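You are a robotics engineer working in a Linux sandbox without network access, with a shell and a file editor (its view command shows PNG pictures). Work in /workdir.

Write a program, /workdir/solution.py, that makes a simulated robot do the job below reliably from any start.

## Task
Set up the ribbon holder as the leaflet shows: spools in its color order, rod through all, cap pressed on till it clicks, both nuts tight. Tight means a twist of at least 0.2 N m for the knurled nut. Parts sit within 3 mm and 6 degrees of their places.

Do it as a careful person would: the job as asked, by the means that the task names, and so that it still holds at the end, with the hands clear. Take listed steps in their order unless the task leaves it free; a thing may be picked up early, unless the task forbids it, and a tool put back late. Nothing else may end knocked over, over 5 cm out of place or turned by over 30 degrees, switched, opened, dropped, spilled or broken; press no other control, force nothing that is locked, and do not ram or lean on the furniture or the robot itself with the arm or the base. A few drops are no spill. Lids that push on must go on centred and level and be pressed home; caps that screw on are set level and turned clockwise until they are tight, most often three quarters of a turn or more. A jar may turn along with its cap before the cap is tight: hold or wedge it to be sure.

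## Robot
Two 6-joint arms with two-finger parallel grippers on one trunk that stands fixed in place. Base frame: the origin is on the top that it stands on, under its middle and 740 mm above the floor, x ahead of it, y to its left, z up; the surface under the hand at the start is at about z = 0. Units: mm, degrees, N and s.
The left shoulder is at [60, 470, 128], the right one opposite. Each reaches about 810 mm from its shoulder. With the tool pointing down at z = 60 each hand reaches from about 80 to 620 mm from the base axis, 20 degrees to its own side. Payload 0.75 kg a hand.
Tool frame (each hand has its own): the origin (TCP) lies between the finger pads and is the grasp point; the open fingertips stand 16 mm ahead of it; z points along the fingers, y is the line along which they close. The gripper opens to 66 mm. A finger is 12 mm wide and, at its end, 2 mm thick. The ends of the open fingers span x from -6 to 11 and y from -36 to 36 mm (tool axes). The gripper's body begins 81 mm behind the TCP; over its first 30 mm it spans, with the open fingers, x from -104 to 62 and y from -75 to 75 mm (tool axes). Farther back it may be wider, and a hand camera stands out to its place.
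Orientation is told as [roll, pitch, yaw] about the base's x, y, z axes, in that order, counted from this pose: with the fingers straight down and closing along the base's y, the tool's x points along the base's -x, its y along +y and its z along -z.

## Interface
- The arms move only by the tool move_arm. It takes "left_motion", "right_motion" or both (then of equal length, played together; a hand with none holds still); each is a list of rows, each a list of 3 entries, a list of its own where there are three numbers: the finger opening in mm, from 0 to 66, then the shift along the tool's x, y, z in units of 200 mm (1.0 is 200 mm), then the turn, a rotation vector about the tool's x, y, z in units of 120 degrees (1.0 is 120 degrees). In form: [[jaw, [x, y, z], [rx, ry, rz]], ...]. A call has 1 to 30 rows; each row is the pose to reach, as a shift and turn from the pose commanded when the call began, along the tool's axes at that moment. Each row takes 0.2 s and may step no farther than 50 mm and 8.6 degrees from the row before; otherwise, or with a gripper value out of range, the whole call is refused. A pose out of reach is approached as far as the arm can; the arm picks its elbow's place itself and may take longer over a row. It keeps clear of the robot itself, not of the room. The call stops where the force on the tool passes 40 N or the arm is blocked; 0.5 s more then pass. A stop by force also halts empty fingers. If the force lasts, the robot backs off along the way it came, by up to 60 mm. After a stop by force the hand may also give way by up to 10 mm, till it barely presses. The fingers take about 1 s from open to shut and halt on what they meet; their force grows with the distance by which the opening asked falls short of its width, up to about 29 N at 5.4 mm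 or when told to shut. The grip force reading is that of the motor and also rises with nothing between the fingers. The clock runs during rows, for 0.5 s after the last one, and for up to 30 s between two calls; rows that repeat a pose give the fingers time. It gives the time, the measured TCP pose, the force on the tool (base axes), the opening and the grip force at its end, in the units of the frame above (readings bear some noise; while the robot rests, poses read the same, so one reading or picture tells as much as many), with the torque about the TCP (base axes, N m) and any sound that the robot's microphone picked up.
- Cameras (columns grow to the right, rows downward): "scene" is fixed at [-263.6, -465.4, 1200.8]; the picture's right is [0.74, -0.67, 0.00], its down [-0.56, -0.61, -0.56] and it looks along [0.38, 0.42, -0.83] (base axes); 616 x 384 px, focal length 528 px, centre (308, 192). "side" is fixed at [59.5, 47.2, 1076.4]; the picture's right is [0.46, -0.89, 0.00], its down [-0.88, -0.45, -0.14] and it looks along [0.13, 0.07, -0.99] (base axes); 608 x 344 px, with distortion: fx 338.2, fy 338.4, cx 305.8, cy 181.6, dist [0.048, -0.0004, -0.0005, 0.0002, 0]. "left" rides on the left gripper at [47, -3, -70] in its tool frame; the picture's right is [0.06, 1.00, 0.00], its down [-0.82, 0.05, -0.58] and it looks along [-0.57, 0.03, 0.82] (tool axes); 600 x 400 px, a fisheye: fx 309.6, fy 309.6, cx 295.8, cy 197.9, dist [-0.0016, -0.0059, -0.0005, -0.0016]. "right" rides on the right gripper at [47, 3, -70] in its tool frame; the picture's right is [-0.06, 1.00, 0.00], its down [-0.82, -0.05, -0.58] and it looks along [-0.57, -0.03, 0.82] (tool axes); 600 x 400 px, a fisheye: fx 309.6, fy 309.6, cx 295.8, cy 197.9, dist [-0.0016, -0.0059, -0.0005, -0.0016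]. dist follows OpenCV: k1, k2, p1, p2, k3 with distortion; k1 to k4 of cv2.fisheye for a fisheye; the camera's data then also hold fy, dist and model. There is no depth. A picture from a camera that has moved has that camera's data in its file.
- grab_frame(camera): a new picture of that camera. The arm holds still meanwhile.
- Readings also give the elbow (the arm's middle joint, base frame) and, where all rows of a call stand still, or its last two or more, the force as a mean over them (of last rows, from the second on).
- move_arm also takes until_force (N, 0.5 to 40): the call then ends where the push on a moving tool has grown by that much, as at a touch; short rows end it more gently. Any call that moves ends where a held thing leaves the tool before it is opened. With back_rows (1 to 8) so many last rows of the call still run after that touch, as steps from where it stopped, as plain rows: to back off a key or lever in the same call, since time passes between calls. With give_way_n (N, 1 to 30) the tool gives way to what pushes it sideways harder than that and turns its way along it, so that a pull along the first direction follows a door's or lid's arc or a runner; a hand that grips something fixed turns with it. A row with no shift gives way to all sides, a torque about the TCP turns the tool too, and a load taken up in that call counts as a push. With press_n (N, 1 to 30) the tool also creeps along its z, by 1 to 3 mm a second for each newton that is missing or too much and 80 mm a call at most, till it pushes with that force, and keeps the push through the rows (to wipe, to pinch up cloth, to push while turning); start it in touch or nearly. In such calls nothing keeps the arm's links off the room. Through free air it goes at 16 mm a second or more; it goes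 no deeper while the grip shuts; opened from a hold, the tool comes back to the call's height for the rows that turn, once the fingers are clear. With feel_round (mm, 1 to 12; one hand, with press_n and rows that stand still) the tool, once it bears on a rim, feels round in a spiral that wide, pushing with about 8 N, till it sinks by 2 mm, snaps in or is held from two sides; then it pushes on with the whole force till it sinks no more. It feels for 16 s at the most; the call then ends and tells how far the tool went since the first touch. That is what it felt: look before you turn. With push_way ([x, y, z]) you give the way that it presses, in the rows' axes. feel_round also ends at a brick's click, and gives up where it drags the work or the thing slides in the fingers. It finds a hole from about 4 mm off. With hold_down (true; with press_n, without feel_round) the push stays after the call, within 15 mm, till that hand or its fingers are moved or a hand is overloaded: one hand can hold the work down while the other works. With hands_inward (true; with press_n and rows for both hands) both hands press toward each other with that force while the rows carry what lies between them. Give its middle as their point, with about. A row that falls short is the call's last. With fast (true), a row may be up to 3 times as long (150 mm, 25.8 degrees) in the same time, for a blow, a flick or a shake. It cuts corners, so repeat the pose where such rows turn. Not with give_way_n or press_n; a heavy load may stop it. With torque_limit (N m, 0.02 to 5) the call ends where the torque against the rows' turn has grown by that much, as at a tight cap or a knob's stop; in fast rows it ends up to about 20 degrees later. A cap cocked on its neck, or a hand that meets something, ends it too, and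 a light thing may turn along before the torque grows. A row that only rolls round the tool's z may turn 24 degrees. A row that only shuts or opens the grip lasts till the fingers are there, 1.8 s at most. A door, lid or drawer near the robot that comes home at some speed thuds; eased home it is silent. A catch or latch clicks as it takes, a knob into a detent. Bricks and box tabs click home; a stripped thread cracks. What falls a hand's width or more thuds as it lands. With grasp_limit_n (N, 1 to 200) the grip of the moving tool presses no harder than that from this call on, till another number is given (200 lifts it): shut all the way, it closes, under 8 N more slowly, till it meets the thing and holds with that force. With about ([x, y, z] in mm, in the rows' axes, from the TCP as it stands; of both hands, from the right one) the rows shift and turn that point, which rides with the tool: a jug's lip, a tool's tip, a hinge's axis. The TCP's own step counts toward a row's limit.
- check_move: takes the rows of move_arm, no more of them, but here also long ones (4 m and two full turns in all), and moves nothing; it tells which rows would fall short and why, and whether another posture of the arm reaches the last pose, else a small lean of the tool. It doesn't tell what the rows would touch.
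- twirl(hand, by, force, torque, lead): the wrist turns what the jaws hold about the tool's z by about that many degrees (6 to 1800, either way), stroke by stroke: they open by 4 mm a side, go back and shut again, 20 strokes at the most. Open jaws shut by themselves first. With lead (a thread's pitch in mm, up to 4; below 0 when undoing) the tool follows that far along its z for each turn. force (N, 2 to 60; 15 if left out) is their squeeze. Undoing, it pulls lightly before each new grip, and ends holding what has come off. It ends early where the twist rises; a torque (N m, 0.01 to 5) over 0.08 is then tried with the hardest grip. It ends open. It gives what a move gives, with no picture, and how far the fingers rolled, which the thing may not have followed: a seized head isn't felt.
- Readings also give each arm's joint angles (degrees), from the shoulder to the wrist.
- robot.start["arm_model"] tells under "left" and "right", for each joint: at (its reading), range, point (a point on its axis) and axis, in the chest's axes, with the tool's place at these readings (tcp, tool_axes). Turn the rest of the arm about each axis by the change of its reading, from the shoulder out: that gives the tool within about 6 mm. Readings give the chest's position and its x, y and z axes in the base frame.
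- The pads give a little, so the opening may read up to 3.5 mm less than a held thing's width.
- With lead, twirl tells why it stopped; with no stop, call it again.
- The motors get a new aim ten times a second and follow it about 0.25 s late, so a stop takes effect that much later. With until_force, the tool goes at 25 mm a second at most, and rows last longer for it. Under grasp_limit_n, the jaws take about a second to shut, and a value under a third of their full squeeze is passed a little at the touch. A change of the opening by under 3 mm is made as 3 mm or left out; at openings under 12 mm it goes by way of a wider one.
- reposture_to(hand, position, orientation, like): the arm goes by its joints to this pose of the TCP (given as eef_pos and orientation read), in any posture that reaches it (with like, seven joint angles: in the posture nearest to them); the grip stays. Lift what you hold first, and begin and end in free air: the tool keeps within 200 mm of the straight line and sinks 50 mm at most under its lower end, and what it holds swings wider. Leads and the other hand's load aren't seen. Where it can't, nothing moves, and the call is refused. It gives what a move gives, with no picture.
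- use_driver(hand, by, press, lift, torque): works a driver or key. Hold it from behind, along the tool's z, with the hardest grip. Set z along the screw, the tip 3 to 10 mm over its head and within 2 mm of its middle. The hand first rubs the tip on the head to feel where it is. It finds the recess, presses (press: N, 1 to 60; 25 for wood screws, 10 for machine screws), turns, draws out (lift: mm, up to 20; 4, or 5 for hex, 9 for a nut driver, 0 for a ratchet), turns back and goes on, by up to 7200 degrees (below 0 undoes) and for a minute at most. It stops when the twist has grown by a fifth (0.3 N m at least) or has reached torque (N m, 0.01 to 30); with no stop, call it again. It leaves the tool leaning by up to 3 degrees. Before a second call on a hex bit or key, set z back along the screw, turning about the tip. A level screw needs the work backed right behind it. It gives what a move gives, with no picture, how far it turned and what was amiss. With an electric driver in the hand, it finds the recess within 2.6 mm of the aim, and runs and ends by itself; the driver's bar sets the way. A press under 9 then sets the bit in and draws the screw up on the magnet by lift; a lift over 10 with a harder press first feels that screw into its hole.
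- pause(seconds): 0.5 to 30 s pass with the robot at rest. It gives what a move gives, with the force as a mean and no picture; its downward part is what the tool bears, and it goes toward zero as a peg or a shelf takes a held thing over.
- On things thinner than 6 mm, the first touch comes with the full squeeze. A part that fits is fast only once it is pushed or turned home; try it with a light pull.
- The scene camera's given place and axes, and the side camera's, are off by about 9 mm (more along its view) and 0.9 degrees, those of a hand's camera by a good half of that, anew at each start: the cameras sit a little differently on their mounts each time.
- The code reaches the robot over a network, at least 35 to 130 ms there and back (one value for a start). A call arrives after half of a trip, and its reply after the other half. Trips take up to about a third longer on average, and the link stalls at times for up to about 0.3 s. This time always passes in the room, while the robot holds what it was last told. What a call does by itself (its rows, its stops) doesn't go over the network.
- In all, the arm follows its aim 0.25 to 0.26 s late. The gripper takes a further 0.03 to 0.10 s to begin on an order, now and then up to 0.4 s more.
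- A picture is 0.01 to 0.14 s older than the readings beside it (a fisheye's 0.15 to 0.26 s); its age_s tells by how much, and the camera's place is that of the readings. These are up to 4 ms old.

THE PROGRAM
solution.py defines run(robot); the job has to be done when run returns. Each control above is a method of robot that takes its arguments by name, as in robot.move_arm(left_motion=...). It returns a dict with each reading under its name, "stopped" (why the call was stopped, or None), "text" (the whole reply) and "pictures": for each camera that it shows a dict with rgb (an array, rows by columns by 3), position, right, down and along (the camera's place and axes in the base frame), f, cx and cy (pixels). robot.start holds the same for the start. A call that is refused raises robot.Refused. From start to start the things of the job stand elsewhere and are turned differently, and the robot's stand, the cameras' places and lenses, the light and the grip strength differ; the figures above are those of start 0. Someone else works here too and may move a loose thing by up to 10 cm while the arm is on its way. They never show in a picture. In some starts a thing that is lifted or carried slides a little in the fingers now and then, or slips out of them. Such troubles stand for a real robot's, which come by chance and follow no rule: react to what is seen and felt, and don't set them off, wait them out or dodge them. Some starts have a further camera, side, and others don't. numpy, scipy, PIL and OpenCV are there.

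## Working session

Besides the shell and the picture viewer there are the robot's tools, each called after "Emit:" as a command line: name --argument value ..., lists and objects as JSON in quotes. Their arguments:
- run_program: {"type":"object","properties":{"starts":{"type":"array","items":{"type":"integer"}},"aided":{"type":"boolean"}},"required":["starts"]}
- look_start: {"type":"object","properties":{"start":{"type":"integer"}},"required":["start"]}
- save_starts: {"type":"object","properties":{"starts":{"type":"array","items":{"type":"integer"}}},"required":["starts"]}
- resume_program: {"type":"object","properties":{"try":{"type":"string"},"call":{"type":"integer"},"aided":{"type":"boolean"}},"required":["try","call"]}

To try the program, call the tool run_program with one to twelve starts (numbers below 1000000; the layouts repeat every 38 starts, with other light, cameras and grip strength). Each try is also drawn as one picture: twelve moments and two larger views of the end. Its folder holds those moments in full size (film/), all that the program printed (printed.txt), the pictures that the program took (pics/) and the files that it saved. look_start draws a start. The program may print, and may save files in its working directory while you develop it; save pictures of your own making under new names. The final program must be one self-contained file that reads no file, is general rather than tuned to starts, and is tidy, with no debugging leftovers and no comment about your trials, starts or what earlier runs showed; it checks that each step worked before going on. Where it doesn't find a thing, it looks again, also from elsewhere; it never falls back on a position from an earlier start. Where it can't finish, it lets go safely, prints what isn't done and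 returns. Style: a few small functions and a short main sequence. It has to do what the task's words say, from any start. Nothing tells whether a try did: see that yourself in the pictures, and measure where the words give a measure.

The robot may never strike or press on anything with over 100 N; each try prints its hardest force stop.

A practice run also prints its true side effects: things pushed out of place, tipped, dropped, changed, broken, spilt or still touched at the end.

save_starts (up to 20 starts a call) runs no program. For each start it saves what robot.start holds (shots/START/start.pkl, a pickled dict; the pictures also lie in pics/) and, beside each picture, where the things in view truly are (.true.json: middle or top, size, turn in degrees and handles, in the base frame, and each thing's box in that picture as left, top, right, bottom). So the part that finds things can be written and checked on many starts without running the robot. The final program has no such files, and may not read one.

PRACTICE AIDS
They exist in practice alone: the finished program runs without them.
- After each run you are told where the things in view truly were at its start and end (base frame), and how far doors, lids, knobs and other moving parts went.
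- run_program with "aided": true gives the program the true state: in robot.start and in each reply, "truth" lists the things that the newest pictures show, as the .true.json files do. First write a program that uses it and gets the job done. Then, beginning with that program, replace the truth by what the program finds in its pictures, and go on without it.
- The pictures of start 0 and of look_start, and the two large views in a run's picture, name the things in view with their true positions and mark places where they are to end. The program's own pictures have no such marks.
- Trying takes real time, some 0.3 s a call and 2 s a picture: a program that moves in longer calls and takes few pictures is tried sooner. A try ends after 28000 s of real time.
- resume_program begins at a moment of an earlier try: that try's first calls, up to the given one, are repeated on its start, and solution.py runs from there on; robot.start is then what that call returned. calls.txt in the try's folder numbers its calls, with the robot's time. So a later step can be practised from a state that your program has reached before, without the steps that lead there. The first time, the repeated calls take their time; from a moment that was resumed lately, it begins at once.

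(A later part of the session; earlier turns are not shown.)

```bash
cd /workdir && cat src/e_arm.py src/f_calib.py
```

```text
# ---------------------------------------------------------------- an arm

JOINTS = [0, 1, 3, 4, 5, 6]
OPEN = 66.0
STIFFNESS = np.array([2.6, 6.0, 6.5, 1.3, 2.5, 1.0])  # N m for each degree that a joint trails its command
HOLDER_NEAR = np.array([345.0, 110.0, 0.0])
UPPER_ARM, ELBOW_LIMIT = 306.0, 446.0  # the elbow keeps this side of a y at which it would near the wall


class Trouble(Exception):
    """A step did not work."""


def rotation_of(columns, position):
    frame = pose(position)
    frame[:3, :3] = Rotation.from_matrix(np.transpose(columns)).as_matrix()
    return frame


def lag(angles, way):
    """How far a command must lie beyond joint angles: for the arm's weight, and for friction the way they go."""
    sin, cos = (f(np.radians([angles[1] + 11, angles[1] + angles[2], angles[3], angles[4]])) for f in (np.sin, np.cos))
    reach = 1.04 * sin[0] + 0.75 * sin[1] + 0.23 * (sin[1] * cos[3] + cos[1] * sin[3] * cos[2])
    sag = np.array([0, -reach, -0.37 * sin[1], 0.53 * sin[1] * sin[2] * sin[3], 0, 0])
    return sag + way * np.array([0.14, 0.38 + 0.52 * abs(reach), 0.32, 0.14, 0.2, 0.17])


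class Arm:
    """One arm, with its joint errors, its friction and its camera's place."""

    def __init__(self, robot, side):
        self.robot, self.side, self.other = robot, side, None
        model = robot.start['arm_model'][side]
        self.chest = rotation_of(robot.start['chest axes'], robot.start['chest position'])
        self.axes, self.points = unit(np.array(model['axis'])[JOINTS]), np.array(model['point'])[JOINTS]
        self.rest, self.limits = np.array(model['at'])[JOINTS], np.array(model['range'])[JOINTS].T
        self.home = rotation_of(model['tool_axes'], model['tcp'])
        self.base = pose(-HOLDER_NEAR)
        self.offsets = np.zeros(6)
        self.trims, self.lost = np.zeros((2, 6)), True
        self.jaw, self.thing, self.held, self.width, self.snapped = OPEN, None, None, 0.0, False
        self.note(robot.start)
        self.command = self.angles.copy()
        data = robot.start['pictures'][side]
        camera = rotation_of([data['right'], data['down'], data['along']], data['position'])
        self.mount = inv(self.forward(self.angles)) @ self.base @ camera
        self.gains = table_gains(data['rgb'])

    def chain(self, angles):
        """The tool's pose at these joint angles, and how it moves per degree of each joint."""
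        frame, axes, points = self.base @ self.chest, [], []
        for axis, point, change in zip(self.axes, self.points, angles - self.rest):
            turn = pose(turn=axis * change)
            turn[:3, 3] = point - turn[:3, :3] @ point
            frame = frame @ turn
            axes.append(frame[:3, :3] @ axis)
            points.append(apply(frame, point))
        frame = frame @ self.home
        return frame, np.c_[np.radians(np.cross(axes, frame[:3, 3] - np.array(points))), axes].T

    def forward(self, angles):
        return self.chain(angles)[0]

    def solve(self, goal, angles):
        """Joint angles for a pose, found from the given ones; None if it is out of reach."""
        for _ in range(40):
            frame, slopes = self.chain(angles)
            miss = np.r_[goal[:3, 3] - frame[:3, 3], twist(goal @ inv(frame))[3:]]
            if norm(miss) < 0.002:
                return angles
            step = np.linalg.solve(slopes.T @ slopes + 1e-4 * np.eye(6), slopes.T @ miss)
            angles = angles + step / max(1.0, np.abs(step[:5]).max() / 15)
            angles[2] = max(angles[2], 4.0)
        return None

    def posture(self, goal, margin=8):
        """Joint angles for a true pose, well inside their ranges; None if there are none."""
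        offset = apply(inv(self.base @ self.chest), goal[:3, 3]) - self.points[1]
        swing = self.rest[0] + self.axes[0, 2] * wrap(heading(offset) - heading(self.points[4] - self.points[1]))
        angles = self.solve(goal, np.array([swing, 15, 80, 0, 80, 0]))
        if angles is None:
            return None
        angles[5] = wrap(angles[5])
        slack = np.minimum(angles - self.offsets - self.limits[0], self.limits[1] - angles + self.offsets)
        return angles if slack.min() > margin and slack[2] > 2 * margin and angles[4] > 15 else None

    def clears_wall(self, angles):
        """Whether the elbow, which leans back when the hand is near the shoulder, keeps off the wall on the left."""
        if angles is None or angles[1] < -34:
            return False
        swing, lean = np.radians([angles[0], -11 - angles[1]])
        return self.shoulder[1] + UPPER_ARM * np.sin(lean) * np.sin(swing) < ELBOW_LIMIT

    def note(self, reply):
        self.reply = reply
        turn = Rotation.from_euler('xyz', reply[f'{self.side}_orientation'], degrees=True).as_rotvec(degrees=True)
        read = np.array(reply[f'{self.side}_joint angles'])[JOINTS]
        frame, slopes = self.chain(read)
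        told = self.base @ pose(reply[f'{self.side}_eef_pos'], turn) @ DOWN
        miss = np.r_[told[:3, 3] - frame[:3, 3], twist(told @ inv(frame))[3:]]
        weights = np.repeat([1 / 0.13, 1 / 0.04], 3) ** 2
        self.angles = read + np.linalg.solve(slopes.T * weights @ slopes + np.eye(6) / 0.035 ** 2,
                                             slopes.T * weights @ miss)
        self.opening = reply[f'{self.side}_opening']
        self.force, self.torque = (np.array(reply[f'{self.side}_{name}']) for name in ('force', 'ft_torque'))

    @property
    def shoulder(self):
        return apply(self.base @ self.chest, self.points[1])

    @property
    def sense(self):
        """1 if the last joint counts clockwise as seen from behind the tool, else -1."""
        return np.sign(self.axes[5] @ self.home[:3, 2])

    @property
    def tool(self):
        """Where the tool truly is."""
        return self.forward(self.angles + self.offsets)

    def rows(self, commands):
        start = inv(self.forward(self.command))
        steps = [twist(start @ self.forward(command)) for command in commands]
        for before, step in zip(steps, steps[1:]):
            step[3:] -= 360 * unit(step[3:]) * (norm(step[3:] - before[3:]) > 180)
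        return {f'{self.side}_motion': [[self.jaw, (step[:3] / 200).tolist(), (step[3:] / 120).tolist()] for step in steps]}

    def play(self, commands, **options):
        """Sends a list of joint commands as rows of move_arm, and minds that the hand keeps what it holds."""
        for first in range(0, len(commands), 30):
            batch = commands[first:first + 30]
            self.note(self.robot.move_arm(**self.rows(batch), **options))
            self.command = batch[-1]
            for sound in re.findall(r'\b(snap|click|pop)\b', self.reply['text']):
                self.snapped = self.other.snapped = sound != 'pop'
            if self.reply['stopped']:
                log('STOPPED', self.side, self.reply['stopped'])
                for arm in (self, self.other):
                    arm.lose_track(self.reply)
                break
        if self.thing and ('left the tool' in (self.reply['stopped'] or '') or self.opening < 0.4 * self.width):
            log('DROP', self.thing.kind.name, self.opening, self.width, twist(self.tool))
            thing, self.thing = self.thing, None
            raise Trouble(f'the {thing.kind.name} slipped out of the fingers')

    def lose_track(self, reply):
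        """Guesses the command after the robot has changed it by itself."""
        self.note(reply)
        self.command, self.lost = self.ahead(self.angles), True

    def ahead(self, angles, way=0):
        """The command that brings the joints to these readings if they come that way."""
        return angles + lag(angles, way) + (self.trims[0] * (1 + way) + self.trims[1] * (1 - way)) / 2

    def path(self, start, goal, speed):
        """True joint angles, row by row, along a straight line; big turns go the way the wrist allows."""
        frame = self.forward(start)
        change = twist(inv(frame) @ goal)
        swings = norm(change[3:]) > 25 or norm(change[:3]) > 200
        end = self.posture(goal, 3) if swings else self.solve(goal, start)
        if end is None:
            raise Trouble(f'the {self.side} arm does not reach {goal[:3, 3].round()}')
        turn = np.abs(end - start)[3:].max() if swings else 0
        count = int(np.ceil(max(norm(change[:3]) / speed, norm(change[3:]) / 6, turn / 6, 1)))
        route = []
        for part in np.arange(1, count + 1) / count:
            between = start + part * (end - start)
            waypoint = self.forward(between) if swings else frame @ pose(turn=part * change[3:])
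            waypoint[:3, 3] = frame[:3, 3] + part * (goal[:3, 3] - frame[:3, 3])
            exact = self.solve(waypoint, between)
            route.append(between if exact is None else exact)
        return route

    def route(self, goals, speed=30):
        """Joint readings, row by row, from here through true poses."""
        route = [self.angles + self.offsets]
        for goal in goals:
            route += self.path(route[-1], goal, speed)
        return np.array(route) - self.offsets

    def accepts(self, route):
        """Whether the robot would follow a route without coming too near itself."""
        rows = self.rows(route[np.linspace(0, len(route) - 1, 31).round().astype(int)[1:]])
        return 'every row is in reach' in self.robot.check_move(**rows)['text']

    def drive(self, route, learn=True, **options):
        """Follows joint readings with commands that lead them; in free air it learns by how much they must."""
        anchor, ways, run = route[0], [np.zeros(6)], np.zeros(6)
        for angles in route[1:]:
            moves = np.abs(angles - anchor) > 0.08
            way = np.where(moves, np.sign(angles - anchor), ways[-1])
            run = run * (way == ways[-1]) + np.abs(angles - anchor) * moves
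            anchor = np.where(moves, angles, anchor)
            ways.append(way)
        commands = [self.ahead(angles, way) for angles, way in zip(route, [ways[1], *ways[1:]])]
        self.play(self.bridged(commands + commands[-1:]), **options)
        if learn and not self.lost:
            miss = np.clip(route[-1] - self.angles, -0.6, 0.6) * (run > 0.5)
            self.trims = np.clip(self.trims + 0.2 * miss * [ways[-1] > 0, ways[-1] < 0], -0.7, 0.7)

    def move(self, *goals, speed=30, **options):
        """Takes the tool through true poses; speed is mm a row."""
        self.drive(self.route(goals, speed), **options)

    def press(self, force, rows=4):
        """Pushes from where the tool is with about this force, in N along the holder's axes."""
        load = np.degrees(self.chain(self.angles)[1][:3].T @ force) / 1000
        goal = self.ahead(self.angles) + load / STIFFNESS
        self.play(self.bridged([*np.linspace(self.command, goal, rows + 1)[1:], goal]))

    def spin(self, roll):
        """Turns the last joint alone, to an angle that counts clockwise."""
        angle = self.sense * roll
        angles = np.linspace(self.command[5], angle, int(abs(angle - self.command[5]) / 20) + 3)[1:]
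        self.play([np.r_[self.command[:5], each] for each in angles])

    def run_up(self, goal, back, tolerance=1.0, tries=3):
        """Comes to a pose in free air from some way back, again while it misses that line."""
        for _ in range(tries):
            self.move(shifted(goal, back), goal, speed=4)
            if norm(np.cross(self.tool[:3, 3] - goal[:3, 3], unit(back))) < tolerance:
                break
        log('  run up', _ + 1, self.tool[:3, 3] - goal[:3, 3])

    def bridged(self, commands):
        """The commands, with more put in wherever a step is too long for one row."""
        result = [self.command]
        for command in commands:
            step = twist(inv(self.forward(result[-1])) @ self.forward(command))
            count = int(max(norm(step[:3]) / 45, norm(step[3:]) / 8)) + 1
            result += list(np.linspace(result[-1], command, count + 1)[1:])
        return result[1:]

    def restart(self, goal=None):
        """Goes to a pose in free air by an absolute order, so that the commanded pose is known again."""
        angles = self.ahead(self.angles if goal is None else self.posture(goal, 3) - self.offsets)
        frame = inv(self.base) @ self.forward(angles)
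        turn = Rotation.from_matrix((frame @ DOWN)[:3, :3]).as_euler('xyz', degrees=True)
        try:
            self.note(self.robot.reposture_to(hand=self.side, position=frame[:3, 3].tolist(), orientation=turn.tolist(),
                                              like=np.insert(angles, 2, 0).tolist()))
        except self.robot.Refused as refusal:
            log('RESTART REFUSED', refusal)
            return False
        self.command, self.lost = angles, False
        return True

    def set_jaw(self, opening, relax=True):
        """Moves the fingers; unless told otherwise, the arm stops pushing."""
        self.jaw = float(np.clip(opening, 0, OPEN))
        self.play(self.bridged([self.ahead(self.angles) if relax else self.command] * 2))

    def settle(self, seconds=0.6):
        self.note(self.robot.pause(seconds=seconds))

    def look(self):
        self.settle()
        data = self.robot.grab_frame(camera=self.side)['pictures'][self.side]
        return self.picture(data)

    def picture(self, data):
        """A picture of this hand's camera, with the fingers masked."""
        picture = Picture(data, self.tool @ self.mount, self.gains)
        picture.clear *= 1 - picture.covered(make_fingers(max(round(self.opening), 1)), self.tool)
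        return picture


# ---------------------------------------------------------------- calibration on the holder

ORIGIN = np.eye(4)
# the tool's yaw, its lean sideways and towards the shoulder, and its distance from the holder
CALIBRATION_VIEWS = ((0, 0, 0, 190), (50, -15, 0, 130), (100, 10, 10, 150), (30, 20, 20, 110),
                     (-40, 0, 25, 170), (-90, -15, 0, 120), (-45, 15, 0, 100), (10, -10, 5, 100))
# doubts about the base's pose, the joint readings and the camera's mount
CALIBRATION_DOUBT = np.r_[100, 100, 5, 0.7, 0.7, 20, [0.6] * 3, [3] * 3, [5] * 3, [0.5] * 3]


def hand_pose(position, yaw=0.0, lean=(0, 0, 0)):
    """The tool pointing down, turned by yaw, then leaned by a rotation vector."""
    return pose(position, lean) @ pose(turn=Z * yaw) @ DOWN


def backed(frame, distance):
    return frame @ pose(-Z * distance)


class Calibration:
    """Finds where an arm stands in the holder's frame, its joints' errors and its camera's mount."""

    def __init__(self, arm):
        self.arm, self.base, self.mount = arm, arm.base, arm.mount
        self.state, self.sightings = np.zeros(18), {}

    def adopt(self, state):
        self.arm.base = pose(state[:3], state[3:6]) @ self.base
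        self.arm.offsets = state[6:12].copy()
        self.arm.mount = pose(state[12:15], state[15:]) @ self.mount

    def misses(self, state):
        self.adopt(state)
        arm, result = self.arm, [state / CALIBRATION_DOUBT]
        for angles, seen, scale in self.sightings.values():
            tool = ORIGIN if angles is None else arm.forward(angles + arm.offsets)
            result.append(scale @ twist(inv(tool @ arm.mount @ seen)))
        return np.concatenate(result)

    def add(self, angles, picture, found, floor):
        """Takes in a sighting of the holder, or of the fingers if there are no joint angles."""
        doubt = 9 * inv(found.information + 1e-3 * np.eye(6)) + np.diag(np.repeat(floor, 3) ** 2)
        self.sightings[picture] = angles, inv(picture.frame) @ found.frame, np.linalg.cholesky(inv(doubt)).T
        for _ in range(3):
            miss = self.misses(self.state)
            slopes = np.array([self.misses(self.state + step) - miss for step in 0.01 * np.eye(18)]) * 100
            weight = np.r_[np.ones(18), 1 / np.hypot(1, miss[18:] / 3)]
            self.state -= np.linalg.solve(slopes * weight @ slopes.T, slopes * weight @ miss)
        self.adopt(self.state)

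    def see_holder(self, angles, picture):
        picture.frame = self.arm.forward(angles + self.arm.offsets) @ self.arm.mount
        found = fit(HOLDER, [picture], ORIGIN, (6, 6, 6, 2, 2, 2), (20, 12, 8, 4, 3, 2))
        for span, turn in ((24, 8), (90, 24)):
            if found.share < 0.75:
                guess = seek(HOLDER, [picture], ORIGIN, level_grid(span, span / 12), np.arange(-turn, turn + 1, 4))[0]
                other = fit(HOLDER, [picture], guess, (15, 15, 15, 4, 4, 4), (20, 12, 12, 8, 4, 4, 3, 2))
                found = max(found, other, key=lambda each: each.count)
        if found.share > 0.6 and found.count > 100:
            self.add(angles, picture, found, (0.2, 0.08))

    def see_fingers(self, picture):
        picture = Picture(picture.data, self.arm.mount, self.arm.gains)
        found = fit(make_fingers(self.arm.opening), [picture], ORIGIN, (5, 5, 5, 1, 1, 2), (30, 20, 12, 8, 4, 3, 2))
        if found.share > 0.5:
            self.add(None, picture, found, (0.3, 0.4))

    def run(self):
        arm, views = self.arm, []
        target = np.array([-20, np.sign(arm.shoulder[1]) * 25, 30])
        for yaw, sideways, least, distance in CALIBRATION_VIEWS:
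            out = unit((target - arm.shoulder) * [1, 1, 0])
            yaw = heading(out) + yaw * np.sign(arm.shoulder[1])
            tools = [backed(hand_pose(target, yaw, np.cross(out, Z) * lean + out * sideways), distance)
                     for lean in range(least, 46, 5)]
            tools = [tool for tool in tools if arm.posture(tool, 12) is not None and tool[2, 3] > 105]
            if tools:
                arm.move(tools[0])
                picture = arm.look()
                views.append((arm.angles, picture))
                self.see_holder(*views[-1])
        for angles, picture in views[:3]:
            self.see_fingers(picture)
            self.see_holder(angles, picture)
        if sum(picture in self.sightings for _, picture in views) < 4:
            raise Trouble(f'the {arm.side} camera does not find the holder')
        log(len(self.sightings), self.state, 'rms', np.sqrt((self.misses(self.state)[18:] ** 2).mean()))
```

```bash
cd /workdir && cat src/g_cell.py
```

```text
# ---------------------------------------------------------------- what is where

# where the hands wait and look from, in the robot's frame: x, y, yaw and the lean back towards the robot
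PARK = {'left': (295, 400, 0, 0), 'right': (285, -300, 0, 0)}
LOOKOUTS = {'left': ((200, 345, 110, 0), (130, 190, 0, 15), (225, 220, 0, 0), (345, 150, 0, 0), (455, 310, 0, -8),
                     (475, 480, 0, 0), (345, 440, 0, 0), (235, 410, 0, 0)),
            'right': ((130, -140, 0, 10), (215, -130, 0, 0), (345, -90, 0, 0), (420, -190, 0, -8), (345, -300, 0, 0),
                      (225, -270, 0, 10))}
LOOK_HEIGHT = 240.0
SURVEY_SHIFTS = ((0, 0), (20, -35), (-25, -50))
WORK_AREA = np.array([[-380, -620], [340, 480]])  # in the holder's frame
ROBOT_FEET = ((0, 0, 65), (60, 470, 90), (60, -470, 90))  # x, y and radius
# heights to which a hand rises where it is, and over its goal
TRAVEL_HEIGHTS = ((0, 0), (90, 90), (120, 120), (160, 160), (210, 210), (0, 120), (120, 0), (0, 160), (160, 0),
                  (90, 210), (210, 90))


class Thing:
    def __init__(self, kind, frame, support=None):
        self.kind, self.frame, self.support = kind, frame, support and (support, frame.copy())

    @property
    def body(self):
        return self.kind.shape, self.frame

    def apart(self, other):
        return norm(self.frame[:2, 3] - other.frame[:2, 3]) > 15 and gap(self.body, other.body) > -1.5


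def raised(frame, height):
    return shifted(frame, Z * max(0.0, height - frame[2, 3]))


def hand_at(tool, opening):
    return [(finger_bulk(opening), tool), (HAND, tool)]


class Cell:
    """The arms and all that is known of the table, in the holder's frame."""

    def __init__(self, robot):
        self.arms = self.left, self.right = Arm(robot, 'left'), Arm(robot, 'right')
        self.left.other, self.right.other = self.right, self.left
        self.fixed, self.loose, self.seated, self.views = [(HOLDER, ORIGIN)], [], [], []
        self.leaflet, self.drawn = None, False

    def obstacles(self, without=None):
        return self.fixed + [thing.body for thing in self.loose + self.seated if thing is not without]

    def ground(self, point):
        """The height of what a part would lie on there; None outside the work area."""
        place = apply(inv(self.left.base), point)[:2]
        free = all(norm(place - (x, y)) > radius for x, y, radius in ROBOT_FEET)
        if free and ((point[:2] > WORK_AREA[0]) & (point[:2] < WORK_AREA[1])).all():
            return FLOOR if HOLDER.distances(np.array([[point[0], point[1], FLOOR / 2]]))[0] < 0 else TABLE
        return None

    def room(self, bodies, without=None):
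        """The least distances of bodies from the table and from all other things."""
        return (min(apply(frame, shape.corners)[:, 2].min() - TABLE for shape, frame in bodies),
                min(gap(body, other) for body in bodies for other in self.obstacles(without)))

    def station(self, arm, x, y, yaw, lean):
        return hand_pose(apply(arm.base, (x, y, LOOK_HEIGHT)), yaw, Y * lean)

    def is_clear(self, arm, goals):
        """Whether the arm reaches through poses and keeps clear of all things, except where it starts and ends."""
        try:
            route = arm.route(goals, 15) + arm.offsets
        except Trouble:
            return False
        if not all(arm.clears_wall(angles) for angles in route[3:]):
            return False
        bodies = hand_at(ORIGIN, arm.jaw if arm.thing is None else round(arm.opening))
        bodies += [(arm.thing.kind.shape, arm.held)] if arm.thing else []
        tools = [arm.forward(angles) for angles in route]
        rooms = np.min([self.room([(shape, tool @ frame) for shape, frame in bodies], arm.thing) for tool in tools], 1)
        steps = np.arange(len(tools))
        return (rooms >= np.minimum(np.minimum(rooms[0] - 1 + steps, rooms[-1] - 1 + steps[::-1]), 12)).all()

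    def ways(self, arm, goal):
        """Lists of poses that lead up, across and down to a goal, clear of all things."""
        ways = [[raised(arm.tool, here), raised(goal, there), goal] for here, there in TRAVEL_HEIGHTS]
        middle = self.station(arm, *PARK[arm.side])
        ways += [[raised(arm.tool, height), middle, raised(goal, height), goal] for height in (160, 0)]
        return (goals for goals in ways if self.is_clear(arm, goals))

    def way(self, arm, goal, *beyond):
        """The first of these ways that also keeps clear of the robot; None if none does."""
        return next((goals for goals in self.ways(arm, goal) if arm.accepts(arm.route([*goals, *beyond], 15))), None)

    def make_room(self, arm):
        """Parks the other arm, unless it holds something."""
        for other in self.arms:
            park = self.station(other, *PARK[other.side])
            if other is not arm and other.thing is None and norm(other.tool[:3, 3] - park[:3, 3]) > 30:
                self.follow(other, park)

    def travel(self, arm, goal):
        self.make_room(arm)
        self.follow(arm, goal)

    def follow(self, arm, goal):
        if arm.lost and arm.tool[2, 3] > 40:
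            arm.restart()
        goals = self.way(arm, goal)
        if goals is None:
            raise Trouble(f'there is no way for the {arm.side} arm to {goal[:3, 3].round()}')
        arm.move(*goals)
        miss = twist(inv(goal) @ arm.tool)
        if arm.reply['stopped'] or norm(miss[:3]) > 16 or norm(miss[3:]) > 3:
            log('MISS', goal[:3, 3], miss)
            arm.lost = True
            raise Trouble(f'the {arm.side} arm was held up on its way')

    def watch(self, arm, target, yaws, lean, distance):
        """Takes a hand to where its camera sees a point at a slant, clear of the other hand as that goes down."""
        others = [(HAND, shifted(arm.other.tool, -Z * drop)) for drop in (0, 30, 60)]
        for more, yaw in product((0, 30, 60), yaws):
            tool = backed(hand_pose(target, yaw, pose(turn=Z * yaw)[:3, 1] * -lean), distance + more)
            room = min(gap(body, other, 30) for body in hand_at(tool, OPEN) for other in others)
            if room > 20 and arm.posture(tool) is not None and self.way(arm, tool):
                return self.travel(arm, tool)
        raise Trouble(f'the {arm.side} camera cannot be brought to {np.round(target)}')

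    def look(self, arm):
        picture = arm.look()
        self.mask(picture)
        return picture

    def mask(self, picture):
        picture.hiding = [(HOLDER, ORIGIN)] + [thing.body for thing in self.seated]
        if self.leaflet is not None:
            picture.clear *= 1 - picture.covered(LEAFLET, self.leaflet)

    def survey(self, shift=(0, 0)):
        """Pictures of the whole work area from above."""
        self.views = []
        for arm in self.arms:
            for x, y, yaw, lean in LOOKOUTS[arm.side]:
                try:
                    self.travel(arm, self.station(arm, x + shift[0], y + shift[1], yaw, lean))
                    self.views.append(self.look(arm))
                except Trouble as trouble:
                    log('LOOKOUT', trouble)
                    continue

    def find(self, kind, pictures, count=1):
        """Adds up to so many parts of a kind from the pictures to the loose things; returns how many."""
        found = []
        for rank, (rest, support) in enumerate(kind.rests):
            found += [(score * (0.85 if rank else 1), Thing(kind, frame, support))
                      for score, frame in sightings(kind, rest, pictures, self.ground) if score > 0.12]
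            best = []
            for score, thing in sorted(found, key=lambda each: -each[0]):
                others = self.loose + self.seated + [other for _, other in best]
                if len(best) < count and all(thing.apart(other) for other in others):
                    best.append((score, thing))
            if sum(score > 0.3 for score, _ in best) == count:
                break
        log('find', kind.name, [(round(float(score), 2), twist(thing.frame)[[0, 1, 2, 5]].round().astype(int).tolist()) for score, thing in best])
        self.loose += [thing for _, thing in best]
        self.fixed += [thing.support for _, thing in best if thing.support]
        return len(best)

    def take_stock(self):
        """Finds in the last survey all parts that are not yet in their seats."""
        for picture in self.views: keep('survey', picture, [], 1)
        stale = [thing.support for thing in self.loose]
        self.fixed, self.loose = [body for body in self.fixed if not any(body is each for each in stale)], []
        for kind, count in PARTS.items():
            count -= sum(thing.kind is kind for thing in self.seated)
            for picture in self.views:
                picture.masks.clear()
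            if count:
                self.find(kind, self.views, count)
        self.views = []

    def find_leaflet(self):
        guess = self.left.base @ pose((495, 80, TABLE))
        shifts = np.array([[x, y, 0] for x in range(-60, 61, 5) for y in range(-260, 261, 10)])
        pictures = [picture for picture in self.views if picture.frame[0, 3] > guess[0, 3] - 230]
        found = fit(LEAFLET, pictures, seek(LEAFLET, pictures, guess, shifts, range(-12, 13, 3))[0],
                    (10, 15, 1, 0.3, 1, 3), (12, 8, 4, 3))
        log('leaflet', twist(found.frame), found.share, found.count)
        return found.frame if found.share > 0.35 and found.count > 100 else None


def read_order(leaflet, pictures):
    """The spools' colours from left to right in the leaflet's view from above; None if they can't be read."""
    slope = unit(np.array([152.0, 0, 265]))
    votes = np.zeros((5, len(SPOOLS)))
    for place in range(5):
        patch = np.array([slope * up - Y * (96 + 19 * place + aside) for up in range(52, 69, 2) for aside in (-3, 0, 3)])
        for picture in pictures:
            pixels = picture.project(apply(leaflet, patch))
            if picture.shows(pixels).all() and norm(picture.frame[:3, 3] - apply(leaflet, patch[0])) < 420:
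                votes[place] += [sample(picture.mask(colour), pixels).mean() for colour in SPOOLS]
    order = [list(SPOOLS)[best] for best in votes.argmax(1)]
    log('order', order, votes.max(1), votes.sum(1))
    sure = votes.max(1) > np.maximum(0.5, 0.65 * votes.sum(1))
    return order if len(set(order)) == 5 and sure.all() else None


def spot_holder(arm, picture):
    """Sets the arm's base roughly from a picture of the holder; returns whether it showed."""
    patches = [cells for cells in blobs(picture, 'holder', 25) if 9 * len(cells) > 5000]
    if patches:
        guess = pose(max(patches, key=len).mean(0))
        frame = seek(HOLDER, [picture], guess, level_grid(110, 5), range(-12, 13, 4))[0]
        found = fit(HOLDER, [picture], frame, (15, 15, 15, 4, 4, 4), (20, 12, 12, 8, 4, 4, 3, 2))
        log(arm.side, 'spot', found.share, found.count, twist(found.frame))
        if found.share > 0.5 and found.count > 60:
            arm.base = inv(pose(found.frame[:3, 3] * [1, 1, 0])) @ arm.base
            return True
    return False


def get_ready(cell):
    """Calibrates both arms, finds the parts and reads the leaflet; returns the colour order."""
    left, right = cell.arms
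    right.restart(cell.station(right, *PARK['right']))
    for x, y in ((300, 230), (300, 110), (220, 250), (400, 200), (220, 80)):
        left.restart(cell.station(left, x, y, 0, 0))
        if spot_holder(left, left.look()):
            break
    else:
        raise Trouble('the holder is nowhere to be seen')
    Calibration(left).run()
    left.move(cell.station(left, *PARK['left']))
    right.base = left.base
    Calibration(right).run()
    for shift in SURVEY_SHIFTS:
        cell.survey(shift)
        leaflet = cell.find_leaflet()
        order = leaflet is not None and read_order(leaflet, cell.views)
        if order:
            break
    else:
        raise Trouble('the leaflet could not be read')
    cell.leaflet = leaflet
    cell.fixed.append((LEAFLET, leaflet))
    for picture in cell.views:
        cell.mask(picture)
    cell.take_stock()
    return order
```

```bash
cd /workdir && cat src/h_handle.py
```

```text
# ---------------------------------------------------------------- picking and placing

STANDOFF, LIFT, SET_DOWN = 45.0, 30.0, 25.0
FINGERTIP = np.array([3.0, 0.0, 15.9])
# how a thing may have moved in the fingers
SLIDES = [pose((x, 0, z), Y * turn) for x in (0, -4, 4, -8, 8) for z in (0, 4, 8, -4) for turn in (0, -10, 10)]
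NUDGES = [pose((x, 0, z)) for x in (0, -1.3, 1.3, -2.6, 2.6) for z in (0, -1.5, 1.5)]
DROOPS = [pose(turn=Y * turn) for turn in np.arange(-12, 9, 0.75)]
Plan = namedtuple('Plan', 'cost arm hold width start goal')


def jaw_for(width):
    return min(OPEN, round(width + 12))


def holds(cell, arm, thing, frame, grip):
    """The ways to have a thing in this grip at a pose, as (cost, the thing's pose), the cheapest first."""
    hold, width, _ = grip
    frames = [frame @ symmetry for symmetry in thing.kind.symmetries]
    leans = [angle_between((each @ hold)[:3, 2], -Z) for each in frames]
    rated = []
    for index in np.argsort(leans):
        lean, tool = leans[index], frames[index] @ hold
        if lean > min([62] + [cost + 10 for cost, _ in rated]):
            break
        tools = tool, backed(tool, STANDOFF / 2), backed(tool, STANDOFF), shifted(tool, Z * STANDOFF)
        postures = [arm.posture(each) for each in tools[::3]]
        if all(arm.clears_wall(angles) for angles in postures):
            height, room = np.min([cell.room(hand_at(each, jaw_for(width)), thing) for each in tools], 0)
            strain = max(0, 35 - postures[1][2]) + abs(postures[0][5]) / 20
            if height > 0.3 and room > 1.5:
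                rated.append((lean + strain + 12 * max(0, 2.5 - min(height, room)) + max(0, 10 - room), frames[index]))
    return sorted(rated, key=lambda each: each[0])


def plans(cell, thing, start, goal, arms=None):
    """The ways in which one arm can take a thing from one pose to another, the cheapest first."""
    found = []
    for arm in arms or cell.arms:
        near = all(norm((frame[:3, 3] - arm.shoulder)[:2]) < 740 for frame in (start, goal))
        for grip in thing.kind.grips if near else ():
            ends = holds(cell, arm, thing, goal, grip)
            starts = holds(cell, arm, thing, start, grip) if ends else []
            found += [Plan(first + last + grip[2], arm, *grip[:2], begin, end)
                      for first, begin in starts[:6] for last, end in ends[:1]]
    return sorted(found, key=lambda plan: plan.cost)


def outlook(plan):
    """The tool's pose for a look before the grip; at a thin thing it looks from a little to one side."""
    tool = backed(plan.start @ plan.hold, STANDOFF)
    outward = np.sign(tool[:3, 1] @ (tool[:3, 3] - plan.arm.shoulder))
    return tool @ pose(Y * outward * (28 if plan.width < 10 else 0))


def way_out(cell, thing):
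    """The level shift that a thing needs before it can be lifted clear of all others."""
    others = [(other, min(gap(thing.body, other) - 1, 4)) for other in cell.obstacles(thing) if other is not thing.support]
    for shift in sorted(level_grid(70, 10), key=norm):
        steps = [shift * part + Z * 3 for part in (0.25, 0.5, 0.75)] + [shift + Z * rise for rise in range(3, 70, 8)]
        if all(gap((thing.kind.shape, shifted(thing.frame, step)), other) > least for other, least in others for step in steps):
            return shift
    return np.zeros(3)


def carries(cell, thing, plan, lead):
    """Whether an arm, once it has lifted a thing, has a way with it to a shift from its goal."""
    arm = copy(plan.arm)
    lifted = arm.posture(shifted(plan.start @ plan.hold, way_out(cell, thing) + Z * LIFT), 0)
    goal = shifted(plan.goal, lead) @ plan.hold
    if lifted is None or arm.posture(goal) is None:
        return False
    arm.angles = lifted - arm.offsets
    arm.thing, arm.held, arm.opening = thing, inv(plan.hold), plan.width
    return any(cell.ways(arm, goal))


def workable(cell, thing, options, lead=None):
    """The first plan with a way to the thing, and with it to a shift from its goal; None if there is none."""
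    for plan in options[:12]:
        cell.make_room(plan.arm)
        if lead is None or carries(cell, thing, plan, lead):
            if cell.way(plan.arm, outlook(plan), plan.start @ plan.hold):
                return plan
        log('  refused', plan.arm.side, twist(plan.start @ plan.hold))
    return None


def approach(cell, thing, plan):
    """Brings the hand before a thing; returns its camera's picture."""
    if plan is None:
        raise Trouble(f'no hand can get at the {thing.kind.name}')
    log('approach', thing.kind.name, plan.arm.side, 'cost', round(plan.cost), twist(plan.start @ plan.hold))
    tool = outlook(plan)
    plan.arm.jaw = OPEN if cell.room(hand_at(tool, OPEN), thing)[1] > 6 else float(jaw_for(plan.width))
    cell.travel(plan.arm, tool)
    return cell.look(plan.arm)


def find_again(thing, picture, expected):
    """Corrects a loose thing's pose by a picture from near by."""
    guesses = expected, seek(thing.kind.rough, [picture], expected, level_grid(12, 2), (0, -6, 6))[0]
    score, thing.frame = max((refit(thing.kind, [picture], guess) for guess in guesses), key=lambda each: each[0])
    log('  seen', score, thing.frame[:3, 3] - expected[:3, 3], twist(thing.frame @ inv(expected))[3:])
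    keep('seen', picture, [thing.body])
    if score < 0.12:
        raise Trouble(f'the {thing.kind.name} is not where it was')


def shut_on(thing, plan, frame):
    """Goes in to a thing at a pose and grips it."""
    arm, tool = plan.arm, frame @ plan.hold
    arm.jaw = float(jaw_for(plan.width))
    arm.run_up(backed(tool, 22), -15 * tool[:3, 2], 1.5, 2)
    arm.move(tool, speed=5)
    if arm.reply['stopped'] or twist(inv(arm.tool) @ tool)[2] > 5:
        log('  short', twist(inv(arm.tool) @ tool), arm.force)
        raise Trouble(f'the fingers do not get round the {thing.kind.name}')
    arm.set_jaw(0)
    slip = twist(inv(arm.tool) @ tool)
    log('  closed', arm.opening, slip, arm.force, arm.reply[arm.side + '_grip_force'])
    if not max(0.5, plan.width - 4.5) < arm.opening < plan.width + 2:
        raise Trouble(f'the fingers missed the {thing.kind.name}')
    arm.thing, arm.width = thing, arm.opening
    arm.held = pose(slip[:3] * [1, 0, 1], slip[3:] * [0, 1, 0]) @ inv(plan.hold)


def pick(cell, thing, plan):
    """Looks at a loose thing from near by, grips it and lifts it."""
    find_again(thing, approach(cell, thing, plan), plan.start)
    shut_on(thing, plan, thing.frame)
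    if thing.kind is DIVIDER:
        draw_out(cell, plan.arm)
    tool, aside = plan.arm.tool, way_out(cell, thing)
    log('  aside', aside)
    cell.loose.remove(thing)
    thing.support = None
    steps = (Z * 4, aside + Z * 4) if aside.any() else ()
    plan.arm.move(*(shifted(tool, step) for step in (*steps, aside + Z * LIFT)), speed=8)


def draw_out(cell, arm):
    """Slides the dividers' block, by the divider in the hand, until the arm has room to take each of them."""
    normal = unit(arm.thing.frame[:3, 1] * [1, 1, 0])
    normal *= np.sign(normal @ (arm.thing.frame[:3, 3] - arm.shoulder))
    row = [thing for thing in cell.loose if thing.kind is DIVIDER and thing.support]
    for distance in range(0, 43, 3):
        places = [thing.frame[:3, 3] + distance * normal for thing in row]
        postures = [arm.posture(hand_pose(place + Z * 66, heading(place - arm.shoulder))) for place in places]
        if all(norm((place - arm.shoulder)[:2]) > 177 and arm.clears_wall(angles) for place, angles in zip(places, postures)):
            break
    if distance and arm.thing.support and not cell.drawn:
        log('  draw', distance)
        start = arm.tool[:3, 3]
        arm.move(shifted(arm.tool, normal * (distance + 1)), speed=3, learn=False)
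        for thing in row:
            shift = normal * (normal @ (arm.tool[:3, 3] - start) - 1)
            thing.frame, thing.support[1][:] = shifted(thing.frame, shift), shifted(thing.support[1], shift)
        cell.drawn = True


def let_go(arm):
    """Opens the fingers and backs off; returns what they held."""
    thing, arm.thing = arm.thing, None
    if thing:
        thing.frame = arm.tool @ arm.held
    arm.set_jaw(arm.jaw or jaw_for(arm.opening))
    arm.move(backed(arm.tool, STANDOFF), speed=10)
    arm.set_jaw(OPEN)
    return thing


def spots(cell, thing):
    """Poses in which a thing could lie on the table between the arms, the roomiest and handiest first."""
    rated = []
    for rest, support in thing.kind.rests:
        for x, y, yaw in np.mgrid[140:421:20, -120:121:30, 0:180:45].reshape(3, -1).T if support is None else ():
            frame = pose(apply(cell.left.base, (x, y, 0)) * [1, 1, 0] + Z * TABLE, Z * yaw) @ rest
            room = min(gap((thing.kind.shape, frame), other, 35) for other in cell.obstacles(thing))
            if room > 8 and cell.ground(frame[:3, 3]) == TABLE:
                rated.append((np.hypot(x - 240, 2 * y) / 10 + yaw / 45 - room, frame))
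        if rated:
            break
    return [frame for _, frame in sorted(rated, key=lambda each: each[0])]


def lay_down(cell, arm, frame):
    cell.travel(arm, shifted(frame, Z * SET_DOWN) @ inv(arm.held))
    sight(cell, arm)
    tool = frame @ inv(arm.held)
    arm.move(shifted(tool, Z * 8), speed=4)
    arm.move(shifted(tool, -Z), speed=3, learn=False)
    log('  laid', miss_of(arm, frame), arm.force)
    cell.loose.append(let_go(arm))


def put_aside(cell, arm):
    """Lays what a hand holds on a free spot of the table, from as low as the fingertips allow."""
    for rise, spot in product((0, 3, 6, 12), spots(cell, arm.thing)[:30]):
        for _, frame in holds(cell, arm, arm.thing, shifted(spot, Z * rise), (inv(arm.held), arm.opening, 0))[:1]:
            if cell.way(arm, shifted(frame, Z * SET_DOWN) @ inv(arm.held)):
                return lay_down(cell, arm, frame)
    raise Trouble(f'there is no room to lay the {arm.thing.kind.name} down')


def way_to_room(cell, thing):
    """The level shift that takes a thing into the open without pushing others."""
    def room(shift):
        return min(gap((thing.kind.shape, shifted(thing.frame, shift)), other, 30) for other in cell.obstacles(thing))

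    least = min(room(0 * X) - 1, 3)
    shifts = sorted(level_grid(60, 10), key=lambda shift: norm(shift) / 5 - room(shift))
    return next(shift for shift in shifts if all(room(shift * part) > least for part in (0.1, 0.25, 0.5, 0.75)))


def drag(cell, thing):
    """Slides a thing that the fingers cannot get round into the open, with the shut fingertips on its top."""
    shift, start = way_to_room(cell, thing), thing.frame
    corners = apply(start, thing.kind.shape.corners)
    top = np.r_[corners[:, :2].mean(0), corners[:, 2].max()]
    arms = sorted(cell.arms, key=lambda arm: norm(arm.shoulder - top)) if shift.any() and not thing.support else ()
    for lean, arm, turn in product((0, 15, 30), arms, (0, 30, -30, 60, -60, 90, -90, 120, -120)):
        tool = hand_pose(top, heading(top - arm.shoulder) + turn, np.cross(Z, unit(shift)) * lean) @ pose(-FINGERTIP)
        tools = shifted(tool, Z * STANDOFF), tool, shifted(tool, shift), shifted(tool, shift + Z * STANDOFF)
        if all(arm.clears_wall(arm.posture(each)) and cell.room(hand_at(each, 0), thing)[1] > 5 for each in tools):
            cell.make_room(arm)
            if cell.way(arm, *tools):
                log('DRAG', thing.kind.name, arm.side, twist(tool), shift)
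                arm.jaw = 0.0
                cell.follow(arm, tools[0])
                find_again(thing, cell.look(arm), start)
                tool = shifted(tool, thing.frame[:3, 3] - start[:3, 3])
                arm.move(shifted(tool, Z * 10), shifted(tool, -Z * 5), speed=5, learn=False)
                log('  on top', twist(inv(tool) @ arm.tool), arm.force)
                arm.move(shifted(tool, shift - Z * 5), speed=3, learn=False)
                log('  dragged', twist(inv(tool) @ arm.tool), arm.force)
                thing.frame = shifted(thing.frame, (arm.tool[:3, 3] - tool[:3, 3]) * [1, 1, 0])
                arm.move(shifted(arm.tool, Z * STANDOFF), speed=10)
                return arm.set_jaw(OPEN)


def choose(cell, thing, seat):
    """A plan that takes a thing to its seat, if need be after laying it down elsewhere; None if there is none."""
    options, lead = plans(cell, thing, thing.frame, seat), thing.kind.lead
    plan = workable(cell, thing, [plan for plan in options if plan.cost < 90], lead)
    if plan:
        return plan
    for spot in spots(cell, thing)[:12]:
        there = plans(cell, thing, thing.frame, spot)
        relay = there and plans(cell, thing, spot, seat) and workable(cell, thing, there, Z * SET_DOWN)
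        if relay:
            pick(cell, thing, relay)
            lay_down(cell, relay.arm, relay.goal)
            options = plans(cell, thing, thing.frame, seat)
            break
    return workable(cell, thing, options, lead)


def fetch(cell, thing, seat):
    """Brings a thing before its seat; returns the plan."""
    plan = choose(cell, thing, seat)
    if plan is None:
        drag(cell, thing)
        plan = choose(cell, thing, seat)
    pick(cell, thing, plan)
    cell.travel(plan.arm, shifted(plan.goal, thing.kind.lead) @ inv(plan.arm.held))
    return plan


def miss_of(arm, frame):
    """How far the held thing is from a pose: shift and turn, along the holder's axes."""
    now = arm.tool @ arm.held
    return np.r_[now[:3, 3] - frame[:3, 3], twist(now @ inv(frame))[3:]]


def sight_holder(cell, arm, picture):
    """The holder's pose as the arm that took a picture has to take it."""
    others = [thing.body for thing in cell.seated]
    picture.hiding = others + [(each.thing.kind.shape, each.tool @ each.held) for each in cell.arms if each.thing]
    holder = fit(HOLDER, [picture], ORIGIN, (1.5, 1.5, 1.5, 0.3, 0.3, 0.3), (8, 4, 3, 2), pose(arm.tool[:3, 3]))
    log('  holder', holder.share, holder.count, twist(holder.frame @ pose(arm.tool[:3, 3])) - np.r_[arm.tool[:3, 3], 0, 0, 0])
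    picture.hiding = others + [(HOLDER, holder.frame)]
    return holder.frame if holder.count > 25 else ORIGIN


def in_fingers(arm, pictures):
    """Fits the held thing to the hand's own picture and, if there is one, to that of the other hand."""
    kind, tool, watched = arm.thing.kind, arm.tool, len(pictures) > 1

    def best(changes, held, sigma, reaches):
        return best_fit(kind.shape, pictures, [tool @ change @ held for change in changes], sigma, reaches, tool)

    if kind is ROD and watched:
        return best(DROOPS, arm.held, (1, 0.5, 1, 1, 2, 1), (5, 4, 3, 2))
    wide = (2, 0.5, 2, 1, 4, 1), (12, 8, 4, 3, 2)
    found = best([ORIGIN], arm.held, *wide)
    if kind in SPOOLS.values():
        found = best(NUDGES, arm.held, (1, 0.5, 1, 0.5, 2, 0.5), (3, 2, 2))
    if watched or found.share < 0.5 and kind is not DIVIDER:
        slid = best(SLIDES, arm.held, *wide)
        if kind in SPOOLS.values():
            slid = best(NUDGES, inv(tool) @ slid.frame, (1, 0.5, 1, 0.5, 2, 0.5), (3, 2, 2))
        log('  slides', found.share, found.count, slid.share, slid.count)
        if slid.merit > 1.5 * found.merit and slid.share > 0.5:
            return slid
    return found


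def sight(cell, arm, watched=False):
    """Finds how the thing sits in the fingers, if watched with the other hand's camera as well.

    Returns the holder's pose as the arm has to take it."""
    kind, arms = arm.thing.kind, (arm, arm.other)[:1 + watched]
    pictures = [cell.look(each) for each in arms]
    holders = [sight_holder(cell, each, picture) for each, picture in zip(arms, pictures)]
    if watched:
        pictures[1].frame = holders[0] @ inv(holders[1]) @ pictures[1].frame
        pictures[1].hiding = pictures[0].hiding + [(finger_bulk(round(arm.opening)), arm.tool)]
    found = in_fingers(arm, pictures)
    log('  sight', found.share, found.count, twist(inv(arm.tool) @ found.frame @ inv(arm.held)), 'watched' * watched)
    before, arm.held = arm.held, inv(arm.tool) @ found.frame
    if kind in SPOOLS.values():
        arm.held = arm.held @ pose(turn=-Y * twist(inv(before) @ arm.held)[4])
    for picture in pictures:
        keep('sight' + 'b' * (picture is not pictures[0]), picture, [(kind.shape, found.frame), (HOLDER, holders[0])])
    return holders[0]


def inspect(cell, plan, thing):
    """Looks at a thing's seat; returns the holder's pose for the arm and the thing's, None if it is not there."""
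    picture, kind = cell.look(plan.arm), thing.kind
    holder = sight_holder(cell, plan.arm, picture)
    picture.hiding = [body for body in picture.hiding if body[1] is not thing.frame]
    place = shifted(holder @ plan.goal, Z * (kind is NUT) * NUT_TRAVEL / 2)
    if kind in SPOOLS.values():
        guesses = [shifted(place, (x, y, 0.5)) for x in (-1, 1) for y in np.arange(-3, 3.1, 0.75)]
        found = best_fit(kind.shape, [picture], guesses, (1, 1, 0.5, 0.5, 0.5, 2), (3, 2, 2))
    else:
        found = fit(kind.shape, [picture], place, (2, 2, 2, 3, 3, 3), (8, 4, 3, 2))
    log('  check', kind.name, found.share, found.count, found.frame[:3, 3] - place[:3, 3], twist(found.frame @ inv(place))[3:])
    keep('check', picture, [(kind.shape, found.frame)])
    there = found.share > 0.35 and found.count > 20 and norm(found.frame[:3, 3] - place[:3, 3]) < 5
    return holder, found.frame if there else None
```

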